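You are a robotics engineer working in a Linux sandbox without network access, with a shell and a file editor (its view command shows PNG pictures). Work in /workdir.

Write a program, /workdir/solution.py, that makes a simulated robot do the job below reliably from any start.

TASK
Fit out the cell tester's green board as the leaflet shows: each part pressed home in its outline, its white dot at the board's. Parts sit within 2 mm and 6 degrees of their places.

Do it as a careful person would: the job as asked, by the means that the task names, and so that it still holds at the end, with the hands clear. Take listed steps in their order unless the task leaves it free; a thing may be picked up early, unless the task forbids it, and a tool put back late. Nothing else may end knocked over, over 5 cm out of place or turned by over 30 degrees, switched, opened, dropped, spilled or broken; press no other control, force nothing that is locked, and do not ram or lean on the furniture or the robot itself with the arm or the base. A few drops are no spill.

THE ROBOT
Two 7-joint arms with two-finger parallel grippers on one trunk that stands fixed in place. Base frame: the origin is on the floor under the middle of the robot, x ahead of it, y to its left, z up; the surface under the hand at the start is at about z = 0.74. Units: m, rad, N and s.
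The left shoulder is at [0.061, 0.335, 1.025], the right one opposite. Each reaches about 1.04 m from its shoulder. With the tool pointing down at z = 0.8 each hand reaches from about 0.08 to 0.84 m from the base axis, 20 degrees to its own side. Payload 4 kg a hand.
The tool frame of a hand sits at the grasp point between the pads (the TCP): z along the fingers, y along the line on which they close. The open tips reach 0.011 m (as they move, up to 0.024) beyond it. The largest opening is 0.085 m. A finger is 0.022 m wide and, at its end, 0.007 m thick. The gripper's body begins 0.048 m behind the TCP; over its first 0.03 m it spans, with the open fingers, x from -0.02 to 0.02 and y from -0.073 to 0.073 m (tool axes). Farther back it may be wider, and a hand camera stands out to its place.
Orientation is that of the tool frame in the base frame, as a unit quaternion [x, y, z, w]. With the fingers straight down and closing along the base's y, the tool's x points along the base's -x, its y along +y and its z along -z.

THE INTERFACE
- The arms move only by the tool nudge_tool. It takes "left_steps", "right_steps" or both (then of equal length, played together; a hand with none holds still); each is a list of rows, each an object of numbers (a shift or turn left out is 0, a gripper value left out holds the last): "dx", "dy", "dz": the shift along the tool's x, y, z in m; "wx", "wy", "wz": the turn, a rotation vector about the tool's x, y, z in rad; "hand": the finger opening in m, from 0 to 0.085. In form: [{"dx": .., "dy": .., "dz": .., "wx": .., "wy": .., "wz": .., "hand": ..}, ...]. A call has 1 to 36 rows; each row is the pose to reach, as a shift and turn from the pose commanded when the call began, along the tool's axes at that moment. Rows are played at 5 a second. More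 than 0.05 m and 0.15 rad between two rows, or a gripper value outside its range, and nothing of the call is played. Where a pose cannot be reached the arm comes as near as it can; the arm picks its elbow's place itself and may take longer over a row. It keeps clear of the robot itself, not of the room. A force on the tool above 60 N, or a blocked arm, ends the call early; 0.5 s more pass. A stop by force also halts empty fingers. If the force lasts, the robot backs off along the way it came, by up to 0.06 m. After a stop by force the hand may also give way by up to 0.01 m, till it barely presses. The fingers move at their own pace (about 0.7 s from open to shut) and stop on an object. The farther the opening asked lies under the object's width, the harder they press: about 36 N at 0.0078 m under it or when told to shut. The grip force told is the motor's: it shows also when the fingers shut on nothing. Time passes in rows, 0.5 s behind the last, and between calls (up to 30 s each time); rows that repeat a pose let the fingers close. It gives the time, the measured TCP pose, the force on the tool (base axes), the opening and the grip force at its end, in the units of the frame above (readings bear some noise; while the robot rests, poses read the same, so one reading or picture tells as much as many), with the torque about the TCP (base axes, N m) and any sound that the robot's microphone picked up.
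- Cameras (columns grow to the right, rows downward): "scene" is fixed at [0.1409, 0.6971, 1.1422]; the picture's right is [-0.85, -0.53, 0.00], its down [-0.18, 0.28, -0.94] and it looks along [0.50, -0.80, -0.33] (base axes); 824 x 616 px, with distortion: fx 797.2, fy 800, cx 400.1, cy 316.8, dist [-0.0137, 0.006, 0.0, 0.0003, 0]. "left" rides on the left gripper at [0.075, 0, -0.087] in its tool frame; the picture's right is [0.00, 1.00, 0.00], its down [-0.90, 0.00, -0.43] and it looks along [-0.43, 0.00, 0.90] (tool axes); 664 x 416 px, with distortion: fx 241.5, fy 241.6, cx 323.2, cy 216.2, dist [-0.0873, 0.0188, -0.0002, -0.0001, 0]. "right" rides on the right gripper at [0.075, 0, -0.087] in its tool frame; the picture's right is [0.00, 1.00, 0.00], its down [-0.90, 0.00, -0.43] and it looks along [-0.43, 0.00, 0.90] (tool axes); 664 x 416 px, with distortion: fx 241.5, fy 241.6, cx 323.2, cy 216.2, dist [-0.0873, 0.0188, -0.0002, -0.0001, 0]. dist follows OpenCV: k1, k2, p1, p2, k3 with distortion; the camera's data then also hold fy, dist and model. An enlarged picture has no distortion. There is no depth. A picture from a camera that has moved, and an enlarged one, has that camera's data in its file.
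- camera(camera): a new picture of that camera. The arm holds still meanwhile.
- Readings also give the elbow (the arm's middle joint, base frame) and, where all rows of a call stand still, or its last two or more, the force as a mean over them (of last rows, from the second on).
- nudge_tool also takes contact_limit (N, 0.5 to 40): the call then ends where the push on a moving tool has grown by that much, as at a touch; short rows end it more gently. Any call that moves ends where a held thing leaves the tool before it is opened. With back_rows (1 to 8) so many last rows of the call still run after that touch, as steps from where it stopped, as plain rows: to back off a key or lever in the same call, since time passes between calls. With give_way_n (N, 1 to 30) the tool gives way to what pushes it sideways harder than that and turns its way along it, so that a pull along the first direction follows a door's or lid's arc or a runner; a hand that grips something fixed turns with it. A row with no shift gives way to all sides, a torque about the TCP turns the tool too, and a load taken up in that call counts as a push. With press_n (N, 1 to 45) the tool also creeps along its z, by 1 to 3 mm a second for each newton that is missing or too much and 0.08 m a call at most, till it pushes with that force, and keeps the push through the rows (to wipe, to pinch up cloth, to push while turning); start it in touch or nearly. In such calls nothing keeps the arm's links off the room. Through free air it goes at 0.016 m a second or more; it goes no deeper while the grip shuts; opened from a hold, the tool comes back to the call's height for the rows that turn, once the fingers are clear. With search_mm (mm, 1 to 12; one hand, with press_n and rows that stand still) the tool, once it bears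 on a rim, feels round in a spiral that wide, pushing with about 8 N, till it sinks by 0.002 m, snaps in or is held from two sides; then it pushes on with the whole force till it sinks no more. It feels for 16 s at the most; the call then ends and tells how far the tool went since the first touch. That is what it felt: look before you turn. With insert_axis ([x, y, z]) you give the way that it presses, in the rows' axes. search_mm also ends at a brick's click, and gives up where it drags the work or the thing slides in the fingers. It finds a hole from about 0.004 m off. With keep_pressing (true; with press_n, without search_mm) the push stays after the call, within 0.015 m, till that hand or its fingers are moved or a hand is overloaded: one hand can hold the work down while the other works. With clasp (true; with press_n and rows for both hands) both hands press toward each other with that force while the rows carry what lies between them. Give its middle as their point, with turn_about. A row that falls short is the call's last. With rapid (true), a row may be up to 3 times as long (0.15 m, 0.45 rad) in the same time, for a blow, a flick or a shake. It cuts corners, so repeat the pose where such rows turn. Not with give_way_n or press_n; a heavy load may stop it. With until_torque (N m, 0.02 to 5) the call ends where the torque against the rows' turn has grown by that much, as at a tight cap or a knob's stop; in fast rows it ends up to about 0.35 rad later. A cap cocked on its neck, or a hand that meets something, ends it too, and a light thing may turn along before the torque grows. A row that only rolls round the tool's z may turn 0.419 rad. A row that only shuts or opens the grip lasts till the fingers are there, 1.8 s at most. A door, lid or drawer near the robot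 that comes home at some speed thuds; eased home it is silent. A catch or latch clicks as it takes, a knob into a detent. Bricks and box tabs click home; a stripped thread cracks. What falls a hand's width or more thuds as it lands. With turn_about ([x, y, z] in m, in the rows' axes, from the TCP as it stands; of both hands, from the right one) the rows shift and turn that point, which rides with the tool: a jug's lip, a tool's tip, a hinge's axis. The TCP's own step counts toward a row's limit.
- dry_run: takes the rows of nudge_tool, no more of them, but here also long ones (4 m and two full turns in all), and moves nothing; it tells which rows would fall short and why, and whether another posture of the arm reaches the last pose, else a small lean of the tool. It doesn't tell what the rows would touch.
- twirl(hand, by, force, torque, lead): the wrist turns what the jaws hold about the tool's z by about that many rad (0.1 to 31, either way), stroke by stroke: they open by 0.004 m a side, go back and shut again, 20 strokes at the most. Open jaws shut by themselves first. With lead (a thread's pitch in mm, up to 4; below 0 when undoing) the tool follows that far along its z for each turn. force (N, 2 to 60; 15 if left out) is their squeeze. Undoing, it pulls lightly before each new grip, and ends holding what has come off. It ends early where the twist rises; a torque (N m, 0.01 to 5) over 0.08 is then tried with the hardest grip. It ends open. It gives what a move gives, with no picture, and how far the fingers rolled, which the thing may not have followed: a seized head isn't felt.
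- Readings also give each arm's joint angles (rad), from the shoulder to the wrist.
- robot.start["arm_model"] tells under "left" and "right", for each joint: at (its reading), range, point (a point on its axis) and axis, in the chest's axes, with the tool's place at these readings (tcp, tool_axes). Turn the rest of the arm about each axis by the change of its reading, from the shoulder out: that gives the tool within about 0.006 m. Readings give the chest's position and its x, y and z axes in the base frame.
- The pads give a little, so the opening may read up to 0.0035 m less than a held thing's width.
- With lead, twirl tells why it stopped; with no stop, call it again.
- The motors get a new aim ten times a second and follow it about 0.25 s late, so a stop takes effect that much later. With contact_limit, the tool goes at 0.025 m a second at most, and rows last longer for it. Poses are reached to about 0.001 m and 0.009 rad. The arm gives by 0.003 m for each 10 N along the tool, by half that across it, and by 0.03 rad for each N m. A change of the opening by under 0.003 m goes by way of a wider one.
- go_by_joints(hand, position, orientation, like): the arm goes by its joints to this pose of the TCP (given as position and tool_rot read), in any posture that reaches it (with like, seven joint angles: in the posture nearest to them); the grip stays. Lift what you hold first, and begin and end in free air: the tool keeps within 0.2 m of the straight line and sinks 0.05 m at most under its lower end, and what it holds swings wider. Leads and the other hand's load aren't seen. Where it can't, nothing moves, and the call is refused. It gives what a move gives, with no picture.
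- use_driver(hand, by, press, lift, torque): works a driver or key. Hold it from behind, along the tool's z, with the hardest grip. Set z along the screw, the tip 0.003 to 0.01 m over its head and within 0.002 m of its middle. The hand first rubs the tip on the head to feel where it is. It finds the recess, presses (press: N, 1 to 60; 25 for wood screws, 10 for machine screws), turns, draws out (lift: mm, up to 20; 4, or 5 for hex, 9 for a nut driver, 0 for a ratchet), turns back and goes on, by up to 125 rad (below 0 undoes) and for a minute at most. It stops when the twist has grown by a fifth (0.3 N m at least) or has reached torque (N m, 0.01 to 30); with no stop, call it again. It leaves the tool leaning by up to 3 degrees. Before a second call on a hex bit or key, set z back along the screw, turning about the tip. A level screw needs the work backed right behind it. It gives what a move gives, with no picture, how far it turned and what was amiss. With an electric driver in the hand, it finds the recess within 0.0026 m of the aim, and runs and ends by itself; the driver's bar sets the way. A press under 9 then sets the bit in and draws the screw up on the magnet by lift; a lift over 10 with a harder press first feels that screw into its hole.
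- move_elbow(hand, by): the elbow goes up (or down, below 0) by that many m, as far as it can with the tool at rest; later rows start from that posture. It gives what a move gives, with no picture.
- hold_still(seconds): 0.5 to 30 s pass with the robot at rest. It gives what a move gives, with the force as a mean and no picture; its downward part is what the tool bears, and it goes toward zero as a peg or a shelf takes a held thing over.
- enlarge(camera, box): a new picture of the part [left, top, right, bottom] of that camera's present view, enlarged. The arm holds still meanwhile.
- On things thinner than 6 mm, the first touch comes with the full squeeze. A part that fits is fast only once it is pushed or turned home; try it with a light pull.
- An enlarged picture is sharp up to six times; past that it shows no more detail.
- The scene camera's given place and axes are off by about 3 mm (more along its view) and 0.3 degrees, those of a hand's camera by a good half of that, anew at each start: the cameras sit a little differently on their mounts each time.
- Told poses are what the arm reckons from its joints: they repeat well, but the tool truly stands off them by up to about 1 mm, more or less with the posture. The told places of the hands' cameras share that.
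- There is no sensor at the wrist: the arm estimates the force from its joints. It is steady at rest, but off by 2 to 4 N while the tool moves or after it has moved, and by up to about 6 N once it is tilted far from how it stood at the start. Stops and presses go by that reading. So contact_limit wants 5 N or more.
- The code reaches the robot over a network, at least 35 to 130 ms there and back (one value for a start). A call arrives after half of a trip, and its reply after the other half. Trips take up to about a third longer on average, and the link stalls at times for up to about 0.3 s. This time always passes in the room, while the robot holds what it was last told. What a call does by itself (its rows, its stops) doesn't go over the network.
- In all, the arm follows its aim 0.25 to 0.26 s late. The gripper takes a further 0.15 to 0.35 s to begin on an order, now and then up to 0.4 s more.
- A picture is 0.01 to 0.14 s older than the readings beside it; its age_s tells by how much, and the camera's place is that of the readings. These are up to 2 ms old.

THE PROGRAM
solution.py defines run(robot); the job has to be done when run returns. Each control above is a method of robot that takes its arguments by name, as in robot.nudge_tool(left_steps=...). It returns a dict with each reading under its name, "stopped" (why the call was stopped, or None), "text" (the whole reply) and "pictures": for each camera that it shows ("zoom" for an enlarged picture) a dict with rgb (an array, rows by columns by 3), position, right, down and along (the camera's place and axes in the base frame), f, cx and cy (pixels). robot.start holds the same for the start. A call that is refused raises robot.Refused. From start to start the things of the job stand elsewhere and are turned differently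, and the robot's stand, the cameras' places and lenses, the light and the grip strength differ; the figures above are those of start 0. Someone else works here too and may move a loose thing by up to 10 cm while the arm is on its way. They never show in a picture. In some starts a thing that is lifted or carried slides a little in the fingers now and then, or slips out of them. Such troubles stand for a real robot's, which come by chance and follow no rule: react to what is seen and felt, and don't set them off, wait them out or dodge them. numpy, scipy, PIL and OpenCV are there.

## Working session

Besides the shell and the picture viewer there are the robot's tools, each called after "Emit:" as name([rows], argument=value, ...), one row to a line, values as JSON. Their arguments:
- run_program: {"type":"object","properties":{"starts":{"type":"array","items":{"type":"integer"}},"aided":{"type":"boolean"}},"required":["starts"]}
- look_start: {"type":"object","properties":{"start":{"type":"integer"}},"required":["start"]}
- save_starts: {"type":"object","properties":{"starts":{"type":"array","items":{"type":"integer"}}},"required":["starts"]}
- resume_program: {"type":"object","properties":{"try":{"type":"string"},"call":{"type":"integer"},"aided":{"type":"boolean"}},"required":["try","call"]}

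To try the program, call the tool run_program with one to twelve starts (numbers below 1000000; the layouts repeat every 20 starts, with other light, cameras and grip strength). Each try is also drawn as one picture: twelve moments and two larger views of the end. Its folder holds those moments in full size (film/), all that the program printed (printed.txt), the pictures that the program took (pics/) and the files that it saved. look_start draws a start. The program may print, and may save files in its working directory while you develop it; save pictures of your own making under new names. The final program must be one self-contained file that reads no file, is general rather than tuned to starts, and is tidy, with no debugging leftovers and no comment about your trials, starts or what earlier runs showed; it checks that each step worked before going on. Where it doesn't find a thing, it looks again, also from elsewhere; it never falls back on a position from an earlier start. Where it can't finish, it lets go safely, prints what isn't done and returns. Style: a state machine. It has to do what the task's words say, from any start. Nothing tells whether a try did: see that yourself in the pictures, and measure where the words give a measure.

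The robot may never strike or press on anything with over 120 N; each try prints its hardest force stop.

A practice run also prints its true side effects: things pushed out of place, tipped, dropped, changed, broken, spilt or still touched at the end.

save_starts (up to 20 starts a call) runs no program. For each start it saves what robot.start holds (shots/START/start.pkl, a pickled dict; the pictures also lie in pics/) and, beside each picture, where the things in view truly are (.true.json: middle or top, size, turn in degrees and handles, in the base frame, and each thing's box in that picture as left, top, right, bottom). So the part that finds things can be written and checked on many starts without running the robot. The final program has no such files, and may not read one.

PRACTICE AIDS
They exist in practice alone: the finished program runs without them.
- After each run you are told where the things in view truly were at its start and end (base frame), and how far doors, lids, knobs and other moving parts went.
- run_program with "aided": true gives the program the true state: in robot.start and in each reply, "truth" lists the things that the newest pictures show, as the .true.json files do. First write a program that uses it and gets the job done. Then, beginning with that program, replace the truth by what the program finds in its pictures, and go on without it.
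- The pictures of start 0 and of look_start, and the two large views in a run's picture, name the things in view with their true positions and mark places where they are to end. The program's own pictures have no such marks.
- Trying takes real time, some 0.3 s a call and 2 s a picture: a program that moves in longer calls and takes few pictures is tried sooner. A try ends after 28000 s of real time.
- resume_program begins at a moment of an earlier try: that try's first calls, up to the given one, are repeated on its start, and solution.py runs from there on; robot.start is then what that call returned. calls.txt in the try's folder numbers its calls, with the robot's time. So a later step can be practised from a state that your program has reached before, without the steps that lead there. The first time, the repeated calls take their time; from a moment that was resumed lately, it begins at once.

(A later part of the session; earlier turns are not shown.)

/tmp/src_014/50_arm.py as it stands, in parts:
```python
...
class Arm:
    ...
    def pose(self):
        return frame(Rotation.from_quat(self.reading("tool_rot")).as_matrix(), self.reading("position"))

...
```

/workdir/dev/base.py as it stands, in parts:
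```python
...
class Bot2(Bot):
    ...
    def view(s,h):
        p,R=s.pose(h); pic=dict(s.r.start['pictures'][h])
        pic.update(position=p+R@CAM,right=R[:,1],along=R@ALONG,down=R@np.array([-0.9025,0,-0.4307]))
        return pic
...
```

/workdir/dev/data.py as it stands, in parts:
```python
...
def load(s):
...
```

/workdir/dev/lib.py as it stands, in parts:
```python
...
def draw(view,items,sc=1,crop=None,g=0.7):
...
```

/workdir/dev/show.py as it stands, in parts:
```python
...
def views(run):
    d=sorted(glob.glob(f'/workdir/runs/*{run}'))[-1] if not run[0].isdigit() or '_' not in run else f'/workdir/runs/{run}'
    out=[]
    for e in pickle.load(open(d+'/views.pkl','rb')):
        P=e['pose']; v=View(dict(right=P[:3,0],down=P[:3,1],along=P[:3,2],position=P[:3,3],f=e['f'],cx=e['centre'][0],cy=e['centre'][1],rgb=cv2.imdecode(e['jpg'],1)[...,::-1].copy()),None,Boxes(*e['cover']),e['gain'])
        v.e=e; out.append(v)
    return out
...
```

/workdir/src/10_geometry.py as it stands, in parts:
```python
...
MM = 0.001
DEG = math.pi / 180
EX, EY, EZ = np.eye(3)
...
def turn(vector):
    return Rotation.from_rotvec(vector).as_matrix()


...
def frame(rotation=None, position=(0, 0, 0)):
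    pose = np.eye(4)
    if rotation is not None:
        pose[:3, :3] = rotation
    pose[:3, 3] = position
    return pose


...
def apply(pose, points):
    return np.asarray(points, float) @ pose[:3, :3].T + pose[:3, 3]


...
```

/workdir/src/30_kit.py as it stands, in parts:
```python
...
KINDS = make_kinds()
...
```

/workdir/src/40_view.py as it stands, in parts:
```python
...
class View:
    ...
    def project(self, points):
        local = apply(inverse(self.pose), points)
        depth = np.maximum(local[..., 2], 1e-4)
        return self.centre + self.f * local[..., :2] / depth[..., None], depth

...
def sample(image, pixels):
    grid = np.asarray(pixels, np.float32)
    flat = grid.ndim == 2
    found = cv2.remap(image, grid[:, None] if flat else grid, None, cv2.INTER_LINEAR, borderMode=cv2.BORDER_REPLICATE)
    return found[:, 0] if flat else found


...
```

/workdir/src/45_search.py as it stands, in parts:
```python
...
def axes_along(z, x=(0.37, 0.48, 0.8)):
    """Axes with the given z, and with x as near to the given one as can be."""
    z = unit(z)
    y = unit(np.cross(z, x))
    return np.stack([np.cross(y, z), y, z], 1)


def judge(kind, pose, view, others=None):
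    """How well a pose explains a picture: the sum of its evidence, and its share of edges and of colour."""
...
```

```bash
cd /workdir; python3 dev/sum.py 015 'buzz|fuse' 520; tail -qn1 runs/015*/log.txt
```

```text
015_start1
buzzer12 158+683: A lR13.8:x90 s.71 P I h.75(2.0,1)f SHOW !the pins of the buzzer are not seen REC I h.76 SHOW !the pins of the buzzer are not seen REC I h.75 SHOW I h.73 lR14.1:x91 SD A lR12.4:x90 s.67 lH6.2:x135>y15 s.80 lR12.5:x90 s.68 P I h.68 SHOW !the pins of the buzzer are not seen REC ASIDE SD A lR15.5:r90 s.69 P I h.73(2.0,0)f SHOW !there is no place to look from REC I h.72 SHOW !there is no place to look from REC I h.71 SHOW !there is no place to look from REC ASIDE SD A rS13.8:r60 s.72 rS17.0:r60 s.74 P I h.78 SHOW I h.79
fuse13 846+994: A lH10.6:x75>x15 s.82 P I h.80 lH8.5:x75>x15 H h.82 I h.89(1.1,3)f rS1.8:x18 AL h.85 E NOSNAP PR snap snap V 0.2 PUSH NOSNAP V -0.2 PUSH NOSNAP V -0.1 PUSH NOSNAP V 0.0 PUSH NOSNAP V -0.1 PUSH NOSNAP V -0.0 PUSH NOSNAP V -0.1 PUSH NOSNAP V -0.0 PUSH NOSNAP V -0.0 PUSH NOSNAP V -0.0 PUSH NOSNAP V -0.0 PUSH NOSNAP V -0.1 PUSH NOSNAP V -0.2 PUSH NOSNAP V -0.1 PUSH NOSNAP V -0.0 PUSH NOSNAP V 0.1 PUSH NOSNAP V -0.1 PUSH NOSNAP V 0.1 PUSH NOSNAP V 0.0 PUSH NOSNAP V -0.0 PUSH NOSNAP V -0.0 PUSH NOSNAP V -0.2 PUSH NOSNAP 
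015_start11
buzzer12 144+932: A lS0.6:y15 s.71 P I h.66 SHOW I h.69 lS0.9:r15 AL h.64 E NOSNAP PR snap snap V 0.1 PUSH NOSNAP V 0.2 PUSH NOSNAP V 0.2 PUSH NOSNAP V 0.2 PUSH NOSNAP V 0.2 PUSH NOSNAP V 0.2 PUSH NOSNAP V 0.2 PUSH NOSNAP V 0.2 PUSH NOSNAP V 0.2 PUSH NOSNAP V 0.2 PUSH NOSNAP V 0.2 PUSH NOSNAP V 0.2 PUSH NOSNAP V 0.2 PUSH NOSNAP V 0.2 PUSH NOSNAP V 0.2 PUSH NOSNAP V 0.2 PUSH NOSNAP V 0.2 PUSH NOSNAP V 0.2 PUSH NOSNAP V 0.2 PUSH NOSNAP V 0.2 PUSH NOSNAP V 0.2 PUSH NOSNAP V 0.2 PUSH NOSNAP V 0.2 PUSH NOSNAP V 0.2 PUSH NOSNAP V 0.2 PUSH
fuse13 1079+872: A lS12.9:s0 SHOVE s.88 SEARCH s.84 A lS15.6:s0 SHOVE s.86 SEARCH s.87 A rH18.2:x90>x0 s.93 P I h.82 rH7.2:x90>x0 H h.73 I h.79 lS0.9:x1 AL h.75 E snap snap PR V 0.1 PUSH NOSNAP V -0.3 PUSH NOSNAP V -0.3 PUSH NOSNAP V -0.2 PUSH NOSNAP V -0.2 PUSH NOSNAP V -0.3 PUSH NOSNAP V -0.2 PUSH NOSNAP V -0.2 PUSH NOSNAP V -0.2 PUSH NOSNAP V -0.2 PUSH NOSNAP V -0.1 PUSH NOSNAP V -0.3 PUSH NOSNAP V -0.2 PUSH NOSNAP V -0.3 PUSH NOSNAP V -0.1 PUSH NOSNAP V -0.2 PUSH NOSNAP V -0.1 PUSH NOSNAP V -0.1 PUSH NOSNAP V -0.1 PUSH NOSNAP V
015_start17
buzzer12 173+1057: A lS0.2:y0 s.79 P I h.66 SHOW I h.71 lS0.4:r0 AL h.73 E NOSNAP PR snap snap V 0.1 PUSH NOSNAP V 0.1 PUSH NOSNAP V 0.1 PUSH NOSNAP V 0.1 PUSH NOSNAP V 0.1 PUSH NOSNAP V 0.1 PUSH NOSNAP V 0.1 PUSH NOSNAP V 0.2 PUSH NOSNAP V 0.2 PUSH NOSNAP V 0.1 PUSH NOSNAP V 0.1 PUSH NOSNAP V 0.1 PUSH NOSNAP V 0.1 PUSH NOSNAP V 0.1 PUSH NOSNAP V 0.1 PUSH NOSNAP V 0.1 PUSH NOSNAP V 0.1 PUSH NOSNAP V 0.1 PUSH NOSNAP V 0.1 PUSH NOSNAP V 0.2 PUSH NOSNAP V 0.2 PUSH NOSNAP V 0.1 PUSH NOSNAP V 0.1 PUSH NOSNAP V 0.1 PUSH NOSNAP V 0.1 PUSH N
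fuse13 1238+349: A lS12.0:s0 SHOVE s.82 SEARCH s.81 A lS16.6:s0 SHOVE s.88 SEARCH s.85 A lS19.4:s0 SHOVE s.88 SEARCH s.80 A lS22.6:s0 SHOVE s.87 SEARCH s.83 A lS25.5:s0 SHOVE s.87 SEARCH s.78 A lS28.7:s0 SHOVE s.87 SEARCH s.79 A lS31.7:s0 SHOVE s.88 SEARCH s.74 A lS34.8:s0 SHOVE s.88 SEARCH s.78 A lS37.6:s0 SHOVE s.88 SEARCH s.75 A lS40.4:s0 SHOVE s.86 SEARCH s.74 A lS43.7:s0 SHOVE s.87 SEARCH s.77 A lS46.6:s0 SHOVE s.88 SEARCH s.82 A lS49.7:s0 SHOVE s.88 SEARCH s.74 A lS53.0:s0 SHOVE s.87 SEARCH s.77 A lS55.8:s0 SHOVE s.86 SEARCH 
015_start5
buzzer12 154+895: A rS0.3:y0 s.88 P I h.73 SHOW I h.76 rS0.2:y0 AL h.70 E NOSNAP PR snap snap V 0.2 PUSH NOSNAP V 0.3 PUSH NOSNAP V 0.2 PUSH NOSNAP V 0.2 PUSH NOSNAP V 0.2 PUSH NOSNAP V 0.2 PUSH NOSNAP V 0.2 PUSH NOSNAP V 0.2 PUSH NOSNAP V 0.2 PUSH NOSNAP V 0.2 PUSH NOSNAP V 0.2 PUSH NOSNAP V 0.2 PUSH NOSNAP V 0.3 PUSH NOSNAP V 0.2 PUSH NOSNAP V 0.3 PUSH NOSNAP V 0.2 PUSH NOSNAP V 0.2 PUSH NOSNAP V 0.2 PUSH NOSNAP V 0.2 PUSH NOSNAP V 0.2 PUSH NOSNAP V 0.2 PUSH NOSNAP V 0.2 PUSH NOSNAP V 0.3 PUSH NOSNAP V 0.2 PUSH NOSNAP V 0.2 PUSH N
fuse13 1052+987: A lH10.8:x75>x15 s.75 P I h.73(0.4,4) lH7.9:x75>x15 H h.80 I h.86 rS1.5:x16 AL h.77 h.77 E NOSNAP PR snap snap V -0.1 PUSH NOSNAP V -0.1 PUSH NOSNAP V 0.0 PUSH NOSNAP V -0.1 PUSH NOSNAP V -0.1 PUSH NOSNAP V -0.1 PUSH NOSNAP V -0.2 PUSH NOSNAP V -0.1 PUSH NOSNAP V -0.2 PUSH NOSNAP V -0.1 PUSH NOSNAP V -0.1 PUSH NOSNAP V -0.2 PUSH NOSNAP V -0.2 PUSH NOSNAP V -0.2 PUSH NOSNAP V -0.2 PUSH NOSNAP V -0.2 PUSH NOSNAP V -0.2 PUSH NOSNAP V -0.2 PUSH NOSNAP V -0.1 PUSH NOSNAP V -0.1 PUSH NOSNAP V -0.3 PUSH NOSNAP V -0.2 PUSH
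1849.3 #1809 rss 427 cpu 148
1956.3 #2017 rss 426 cpu 109
1592.3 #1495 rss 426 cpu 132
2045.2 #2163 rss 427 cpu 121
```

```bash
cd /workdir; grep -A44 "APPROACH buzzer" runs/015_start11/log.txt | grep -v settle | head -40 | cut -c1-190
```

```text
 143.9 #109 APPROACH buzzer12
 143.9 #109     plan l Seating 0.6 y15@[-8 -1 1] 1.3s
 152.0 #114     v25 sight buzzer ev 141 e 0.71 c 0.99 at [652.1 316.5 747.9] tilt 0 1.5s
 152.0 #114 PICK buzzer12
 159.2 #119     nudge l {'contact_limit': 9.0} pos [652.6 318.5 769.8] F [0.1 0.3 0.5] w 28.3  
 165.5 #124 INSPECT buzzer12
 167.6 #127     v26 hold d [-0.2 0.0 -0.4] [0.4 -0.3 -0.1] e 0.66 c 0.99  
 167.6 #127 SHOW buzzer12
 184.6 #138     v27 pins [-0.3 0.8 -1.1][-0.1 0.4 45.1] e 0.75
 185.9 #139 INSPECT buzzer12
 185.9 #140     v28 hold d [-0.2 0.0 -0.1] [-0.3 -0.1 0.1] e 0.69 c 1.00  
 185.9 #140     plan l Seating 0.9 r15@[-6 5 0] 0.0s
 185.9 #140 ALIGN buzzer12
 199.6 #147     v29 hold d [-0.0 0.0 0.0] [-0.3 0.1 0.1] e 0.64 c 0.98  
 199.6 #148     v30 board [-0.5 -0.1 1.0][0.0 0.0 0.0] 0.78
 209.9 #158 ENTER buzzer12
 211.2 #159     nudge l {'contact_limit': 6.0} pos [545.6 -111.0 798.0] F [-0.4 -0.1 1.0] w 13.7  
 212.0 #160     nudge l {} pos [545.6 -110.8 796.6] F [-0.2 0.4 1.1] w 13.7  
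 213.1 #161     profile 3.6/1 2.2/1 xy [0.0 0.2] F [0 0 1]
 213.1 #161 PRESS buzzer12
 215.4 #164     nudge l {} pos [545.5 -111.1 794.5] F [-0.8 0.8 3.7] w 13.7  heard: snap
 216.5 #165     profile 2.2/1 1.2/1 1.0/3 0.1/4* xy [-0.1 -0.3] F [-1 1 4]
 217.3 #166     release at [0.1 -0.1 1.1][0.1 -0.1 0.3] F [-0.8 0.6 3.5]
 220.2 #168 VERIFY buzzer12
 225.2 #173     v32 board [-0.5 0.0 1.3][0.1 0.0 -0.0] 0.84
 225.2 #173     v31 seen buzzer 0.1
 225.2 #173 PUSH buzzer12
 228.0 #175     nudge l {} pos [546.3 -110.5 818.7] F [0.7 0.2 0.5] w 0.0  
 230.9 #178     nudge l {} pos [546.6 -109.0 818.5] F [0.4 -0.7 0.4] w 0.0  
 234.3 #180     nudge l {'contact_limit': 6.0} pos [546.8 -109.7 804.4] F [1.4 1.1 3.2] w 0.0  
 235.1 #181     nudge l {} pos [546.8 -109.7 804.4] F [0.5 1.3 3.8] w 0.0  
 235.9 #182     nudge l {} pos [546.8 -109.8 804.4] F [0.2 1.3 5.2] w 0.0  
 236.6 #183     nudge l {} pos [546.8 -109.9 804.4] F [-0.4 1.9 6.8] w 0.0  
 237.4 #184     nudge l {} pos [546.9 -109.9 804.3] F [-0.5 2.3 8.3] w 0.0  
 238.2 #185     nudge l {} pos [546.8 -110.1 804.3] F [-0.9 2.2 9.7] w 0.0  
 239.0 #186     nudge l {} pos [546.7 -110.1 804.3] F [0.2 2.3 10.7] w 0.0  
 239.8 #187     nudge l {} pos [546.9 -110.2 804.3] F [-1.5 1.7 12.1] w 0.0  
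 240.5 #188     nudge l {} pos [546.8 -110.2 804.0] F [-0.2 1.6 13.0] w 0.0  
 241.3 #189     nudge l {} pos [546.8 -110.2 803.9] F [-0.6 2.3 14.3] w 0.0  
 242.1 #190     nudge l {} pos [546.9 -110.2 803.9] F [-1.2 2.4 15.6] w 0.0  
```

```bash
cd /workdir; grep -h " pins " runs/015*/log.txt | grep -v '!!!' | cut -c1-100; cat > dev/track.py <<'E'
"""track.py RUN key [max]: how a thing truly moved"""
import sys,pickle
def track(run,key,most=99):
    V=pickle.load(open(f'/workdir/runs/{run}/views.pkl','rb')); last=None; out=[]
    for n,v in enumerate(V):
        t=[(*[round(c*1e3) for c in x['centre']],int(x['yaw']),x['tilt']) for x in v['truth'] or [] if key in x['name']]
        if t and t!=last: out.append(f"v{n} {v['state'][:4]} "+' '.join(','.join(map(str,a)) for a in t)); last=t
    print(run,key,' | '.join(out[:most]))
if __name__=='__main__':
    for r in sys.argv[1].split(','): track(r,sys.argv[2],int(sys.argv[3]) if len(sys.argv)>3 else 99)
E
python3 dev/track.py 015_start1,015_start5,015_start11,015_start17 buzz 16;  python3 dev/track.py 015_start11,015_start17 fuse 8; grep -A24 "APPROACH fuse" runs/015_start17/log.txt | grep -v settle | head -24 | cut -c1-130;  cd dev; python3 show.py 015_start1 $(grep -h " pins " ../runs/015_start1/log.txt | grep -o "v[0-9]*" | grep -o "[0-9]\+" | head -6 | paste -sd,) 015_start5 $(grep -h " pins " ../runs/015_start5/log.txt | grep -o "v[0-9]\+" | tr -d v) 015_start11 27 015_start17 $(grep -h " pins " ../runs/015_start17/log.txt | grep -o "v[0-9]\+" | tr -d v) -c 3 -s 0.75
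```

```text
 201.4 #139     v33 pins NONE
 222.0 #154     v35 pins NONE
 242.9 #169     v37 pins [1.0 0.0 1.1][-0.0 -0.0 20.4] e 0.74
 317.9 #213     v43 pins NONE
 453.8 #316     v51 pins [0.9 0.8 1.8][-0.6 -0.3 27.8] e 0.78
 184.6 #138     v27 pins [-0.3 0.8 -1.1][-0.1 0.4 45.1] e 0.75
 216.8 #144     v33 pins [-0.1 -0.3 -0.4][-1.7 0.3 147.0] e 0.71
 199.4 #131     v29 pins [0.1 -0.1 -0.4][0.1 -0.1 21.2] e 0.68
015_start1 buzz v0 surv 538,171,747,175,90 | v32 insp 538,170,799,175,90 | v33 show 511,32,849,-25,90 | v35 show 510,32,849,-25,89 | v37 show 511,32,848,-25,90 | v39 appr 503,-14,747,-143,90 | v42 insp 503,-14,799,-143,90 | v43 show 509,33,850,-1,91 | v44 appr 511,-8,747,0,90 | v45 insp 511,-8,800,0,90 | v46 insp 509,31,848,0,90 | v47 insp 509,32,848,0,90 | v48 appr 509,-9,747,0,90 | v50 insp 509,-9,800,-2,90 | v51 show 512,-32,850,-155,90 | v53 alig 596,-10,785,-89,1
015_start5 buzz v0 surv 654,20,748,12,0 | v28 insp 654,20,800,12,1 | v29 show 610,-30,852,-9,76 | v30 insp 610,-31,852,-9,76 | v31 alig 696,-161,785,88,1 | v33 veri 696,-160,772,88,0 | v61 veri 697,-160,772,88,0 | v134 veri 697,-159,772,88,0 | v140 veri 698,-159,772,88,0
015_start11 buzz v0 surv 652,316,748,115,0 | v26 insp 652,316,800,115,1 | v27 show 460,33,850,143,74 | v29 alig 545,-112,784,-95,1 | v31 veri 546,-110,772,-94,0 | v55 veri 547,-110,772,-94,0 | v57 veri 547,-111,772,-94,0 | v118 veri 548,-111,772,-94,0 | v128 veri 548,-112,772,-94,0
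015_start17 buzz v0 surv 594,357,748,134,0 | v32 insp 594,357,800,134,1 | v33 show 512,31,849,157,75 | v35 alig 596,-110,784,89,1 | v37 veri 596,-110,772,88,0 | v57 veri 597,-110,772,88,0 | v67 veri 597,-111,772,88,0 | v97 veri 598,-111,772,88,0
015_start11 fuse v0 surv 633,89,748,-55,100 | v94 sear 633,87,747,-57,98 | v100 insp 633,87,800,-56,98 | v101 hand 449,0,809,178,46 | v104 alig 546,-66,785,90,1 | v106 veri 547,-68,774,90,1 | v108 veri 547,-68,773,90,0 | v128 veri 547,-68,773,90,1
015_start17 fuse v0 surv 710,99,746,177,87 | v100 sear 718,101,743,-179,86
1237.9 #1199 APPROACH fuse13
1237.9 #1199     plan l Shove 12.0 s0@[0] 0.4s
1237.9 #1199 SHOVE fuse13
1247.9 #1204     v99 sight fuse ev 227 e 0.82 c 0.95 at [711.2 99.1 747.4] tilt 88 0.6s
1252.9 #1207     nudge l {'contact_limit': 6.0} pos [684.4 93.9 771.7] F [1.1 1.0 -1.1] w 0.0  
1254.6 #1208     nudge l {'contact_limit': 6.0} pos [684.6 93.8 770.8] F [-1.3 1.2 4.1] w 0.0  
1256.8 #1209     nudge l {'contact_limit': 9.0} pos [705.9 96.1 770.7] F [-5.3 1.2 4.4] w 0.0  
1258.6 #1210 SEARCH fuse13
1266.1 #1218     v101 sight fuse ev 220 e 0.81 c 0.97 at [718.9 100.8 742.4] tilt 87 0.7s
1266.1 #1218 APPROACH fuse13
1266.1 #1218     plan l Shove 16.6 s0@[0] 0.4s
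1266.1 #1218 SHOVE fuse13
1273.6 #1223     v102 sight fuse ev 248 e 0.88 c 0.92 at [718.6 101.0 743.7] tilt 87 0.7s
1279.0 #1226     nudge l {'contact_limit': 6.0} pos [718.8 128.0 770.9] F [0.8 1.5 -0.2] w 0.0 TOUCH 
1281.8 #1228 SEARCH fuse13
1288.5 #1236     v104 sight fuse ev 150 e 0.85 c 0.71 at [719.0 101.2 742.3] tilt 89 0.5s
1288.5 #1236 APPROACH fuse13
1288.5 #1236     plan l Shove 19.4 s0@[0] 0.4s
1288.5 #1236 SHOVE fuse13
1292.2 #1239     v105 sight fuse ev 239 e 0.88 c 0.92 at [718.8 101.1 744.3] tilt 87 0.6s
1297.2 #1242     nudge l {'contact_limit': 6.0} pos [718.0 127.2 770.8] F [-1.1 1.2 0.2] w 0.0 TOUCH 
1300.1 #1244 SEARCH fuse13
1306.8 #1252     v107 sight fuse ev 128 e 0.80 c 0.67 at [718.8 100.9 743.5] tilt 89 0.7s
1306.8 #1252 APPROACH fuse13
```

View /workdir/v/s.png

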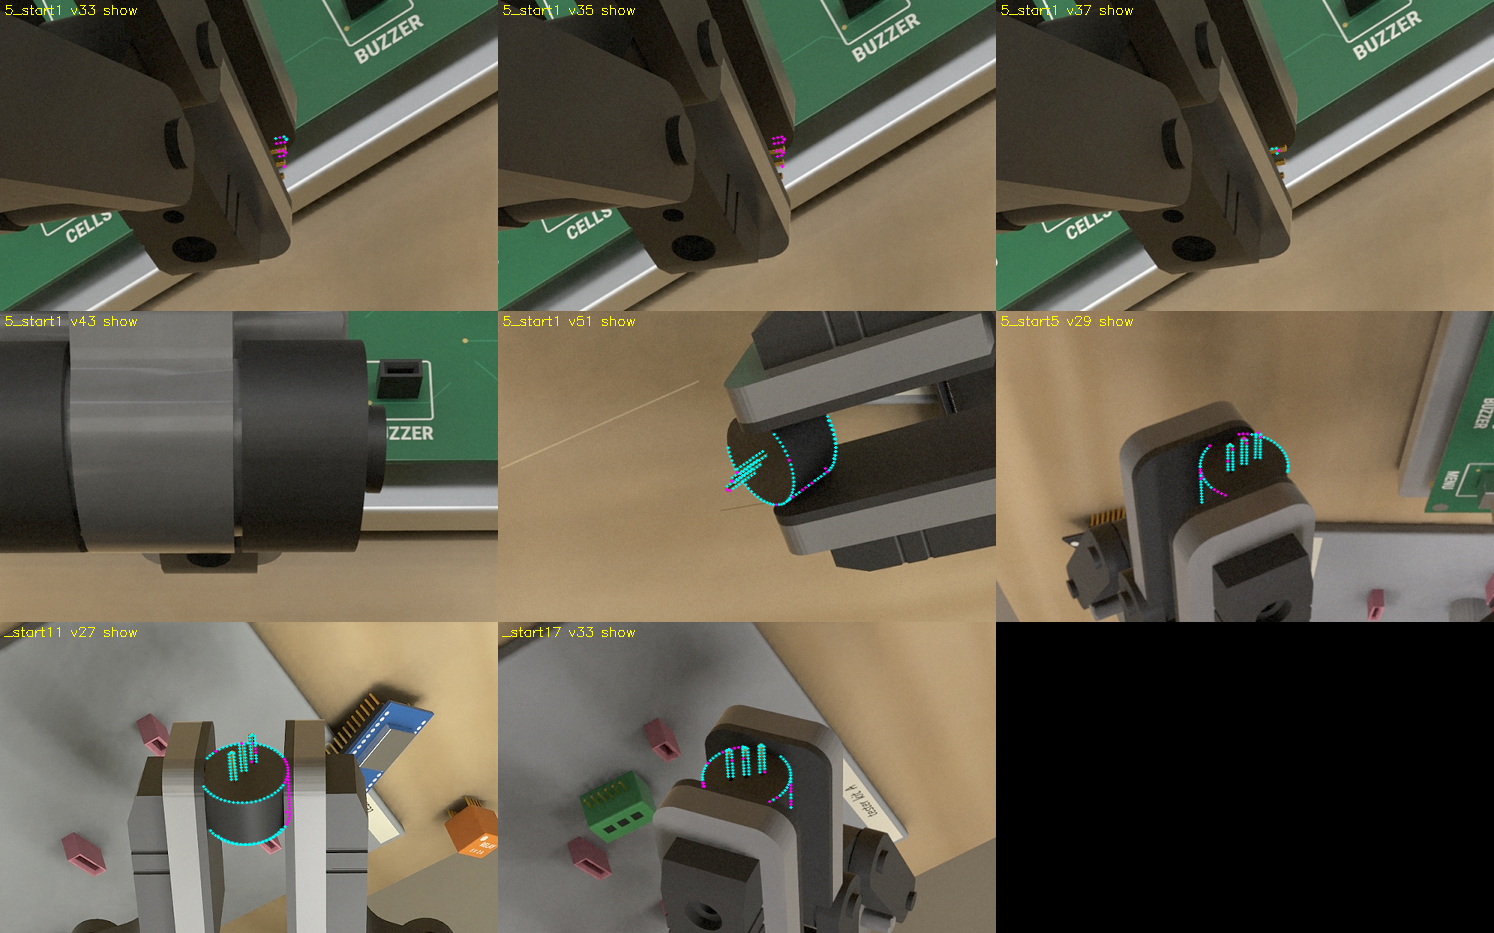

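```bash
cd /workdir; cat > /tmp/b.py <<'E'
import sys; sys.path.insert(0,'/workdir/dev')
from show import *
K=KINDS['buzzer']; ims=[]
for run,n,err in (('015_start11',27,-5),('015_start17',33,-1),('015_start5',29,0),('015_start1',51,1)):
    v=views(run)[n]; P=v.e['items'][0][1]
    c=v.project(apply(P,(0,0,-0.002)))[0]
    for items in ([],[(K.shape,P)]):
        im=draw(v,items,3,g=0.5); ims.append(cv2.getRectSubPix(im,(360,360),tuple(map(float,c*3))))
    print(run,[round(judge(K,P@frame(turn(a*DEG*EZ)),v)[0]) for a in range(-12,13,2)])
cv2.imwrite('/workdir/v/s.png',np.vstack([np.hstack(ims[0::2]),np.hstack(ims[1::2])])[...,::-1])
E
python3 /tmp/b.py
```

```text
015_start11 [113, 114, 114, 119, 116, 117, 121, 116, 115, 115, 108, 108, 108]
015_start17 [68, 69, 70, 70, 70, 68, 70, 69, 67, 69, 69, 72, 70]
015_start5 [66, 69, 69, 72, 73, 71, 73, 73, 69, 74, 71, 69, 71]
015_start1 [88, 89, 93, 94, 97, 99, 99, 97, 97, 95, 97, 95, 96]
```

View /workdir/v/s.png

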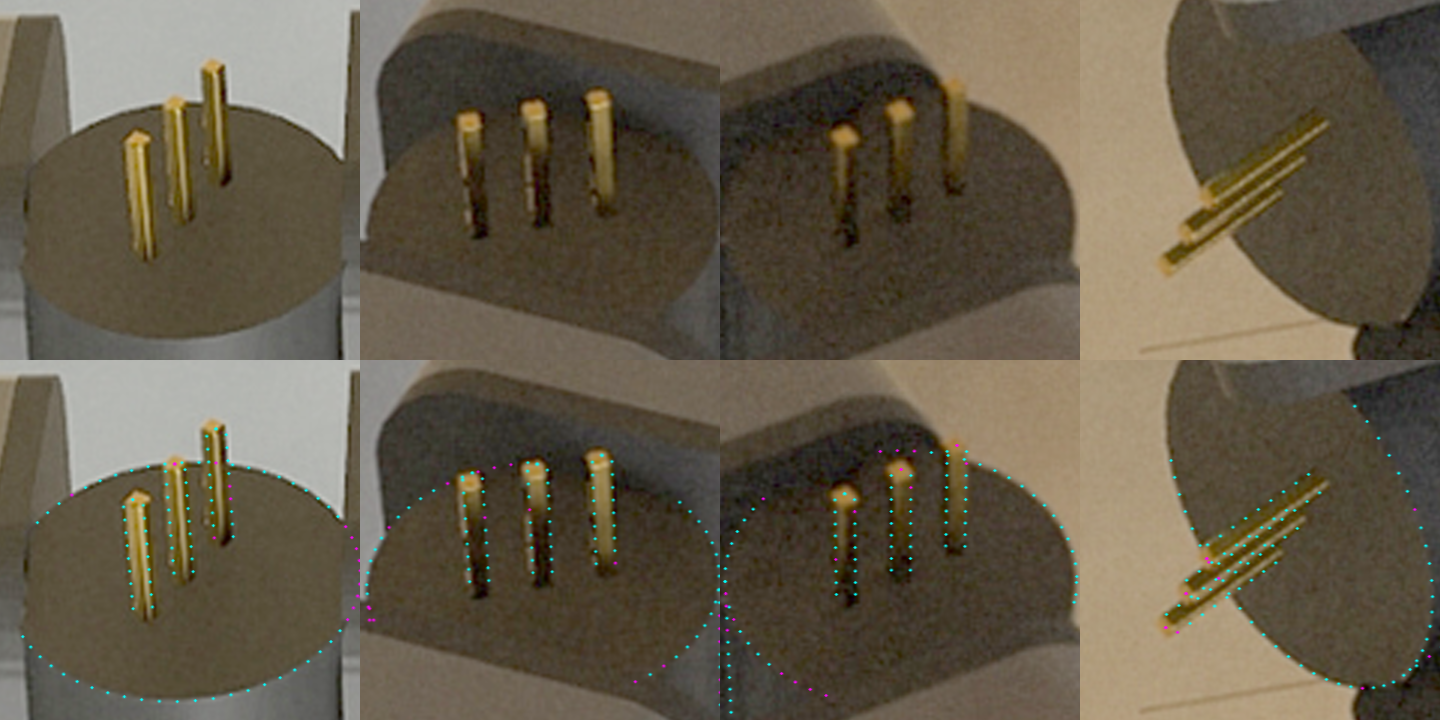

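```bash
cd /workdir; cat > /tmp/b.py <<'E'
import sys; sys.path.insert(0,'/workdir/dev')
from show import *
K=KINDS['buzzer']; ims=[]
def tune(pose,view,mode):
    size=view.project(pose[:3,3])[1]/view.f
    rgb=cv2.GaussianBlur(view.rgb.astype(np.float32),(0,0),0.8)
    g={'r':rgb[...,0],'rb':rgb[...,0]-rgb[...,2],'rb2':rgb[...,0]-0.7*rgb[...,2]}[mode]
    n=2*round(0.7*MM/size)+1
    shine=cv2.morphologyEx(g,cv2.MORPH_TOPHAT,cv2.getStructuringElement(cv2.MORPH_ELLIPSE,(n,n)))
    ax=axes_along(pose[:3,3]-view.eye,pose[:3,2])
    tip=apply(pose,(0,0,-6*MM)); L=6*(pose[:3,2]@ax[:,0])
    u,v=np.meshgrid(np.arange(-1,L+0.3,0.08),np.arange(-0.8,0.81,0.08))
    patch=tip+MM*(u.reshape(-1,1)*ax[:,0]+v.reshape(-1,1)*ax[:,1])
    angles=np.arange(-15,15.1,0.5); sc=[]
    for a in angles:
        d=2.54*MM*pose[:3,:3]@turn(a*DEG*EZ)@EX
        S=np.array([sample(shine,view.project(patch+k*d)[0]) for k in(-1,0,1)])
        C=np.corrcoef(S); sc.append((C[0,1]+C[1,2]+C[0,2])/3)
    return angles[np.argmax(sc)],round(max(sc),2),round(min(sc),2)
for run,n,err in (('015_start11',27,-5),('015_start17',33,-1),('015_start5',29,0),('015_start1',51,1)):
    v=views(run)[n]; P=v.e['items'][0][1]
    print(run,err,[tune(P,v,m) for m in('r','rb','rb2')])
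E
python3 /tmp/b.py; grep -B1 -A8 "SHOVE fuse" runs/015_start11/log.txt | grep -v settle | head -24 | cut -c1-130; cd dev; python3 show.py 015_start17 102,104 015_start11 93,96 -c 4 -s 0.6
```

```text
015_start11 -5 [(np.float64(-4.5), np.float64(0.73), np.float64(-0.08)), (np.float64(-4.5), np.float64(0.95), np.float64(-0.2)), (np.float64(-4.5), np.float64(0.9), np.float64(-0.21))]
015_start17 -1 [(np.float64(-0.5), np.float64(0.85), np.float64(0.3)), (np.float64(-1.0), np.float64(0.89), np.float64(0.36)), (np.float64(-1.0), np.float64(0.88), np.float64(0.35))]
015_start5 0 [(np.float64(0.0), np.float64(0.48), np.float64(0.05)), (np.float64(-1.0), np.float64(0.77), np.float64(0.1)), (np.float64(-1.0), np.float64(0.67), np.float64(0.08))]
015_start1 1 [(np.float64(13.5), np.float64(0.27), np.float64(-0.09)), (np.float64(-0.5), np.float64(0.45), np.float64(-0.06)), (np.float64(-0.5), np.float64(0.33), np.float64(-0.05))]
1079.2 #1104     plan l Shove 12.9 s0@[0] 0.4s
1079.2 #1104 SHOVE fuse13
1084.3 #1108     v93 sight fuse ev 247 e 0.88 c 0.97 at [632.0 89.0 746.8] tilt 99 0.6s
1089.3 #1111     nudge l {'contact_limit': 6.0} pos [642.8 116.1 771.5] F [-0.2 0.3 0.2] w 0.0  
1091.1 #1112     nudge l {'contact_limit': 6.0} pos [642.7 116.3 769.9] F [-2.3 0.7 5.0] w 0.0  
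1092.8 #1113     nudge l {'contact_limit': 9.0} pos [641.2 109.7 770.2] F [-1.1 0.0 1.3] w 0.0 TOUCH 
1095.6 #1115 SEARCH fuse13
1106.4 #1127     v95 sight fuse ev 237 e 0.84 c 0.96 at [633.3 87.3 746.2] tilt 98 0.6s
1106.4 #1127 APPROACH fuse13
1106.4 #1127     plan l Shove 15.6 s0@[0] 0.7s
1106.4 #1127 SHOVE fuse13
1112.7 #1132     v96 sight fuse ev 239 e 0.86 c 0.93 at [633.2 87.2 747.5] tilt 97 0.6s
1117.7 #1135     nudge l {'contact_limit': 6.0} pos [632.7 114.7 771.2] F [-1.1 0.1 0.5] w 0.0  
1119.5 #1136     nudge l {'contact_limit': 6.0} pos [632.9 114.4 769.9] F [-3.2 1.6 4.2] w 0.0  
1120.8 #1137     nudge l {'contact_limit': 9.0} pos [632.9 112.7 770.1] F [-0.7 -0.5 -0.2] w 0.0 TOUCH 
1123.7 #1139 SEARCH fuse13
1132.2 #1149     v98 sight fuse ev 240 e 0.87 c 0.96 at [633.2 87.4 746.0] tilt 98 0.5s
1132.2 #1149 APPROACH fuse13
1132.2 #1149     plan r Handover 18.2 x90@[0 1 -7] > x0@[0 0 7] 0.7s
```

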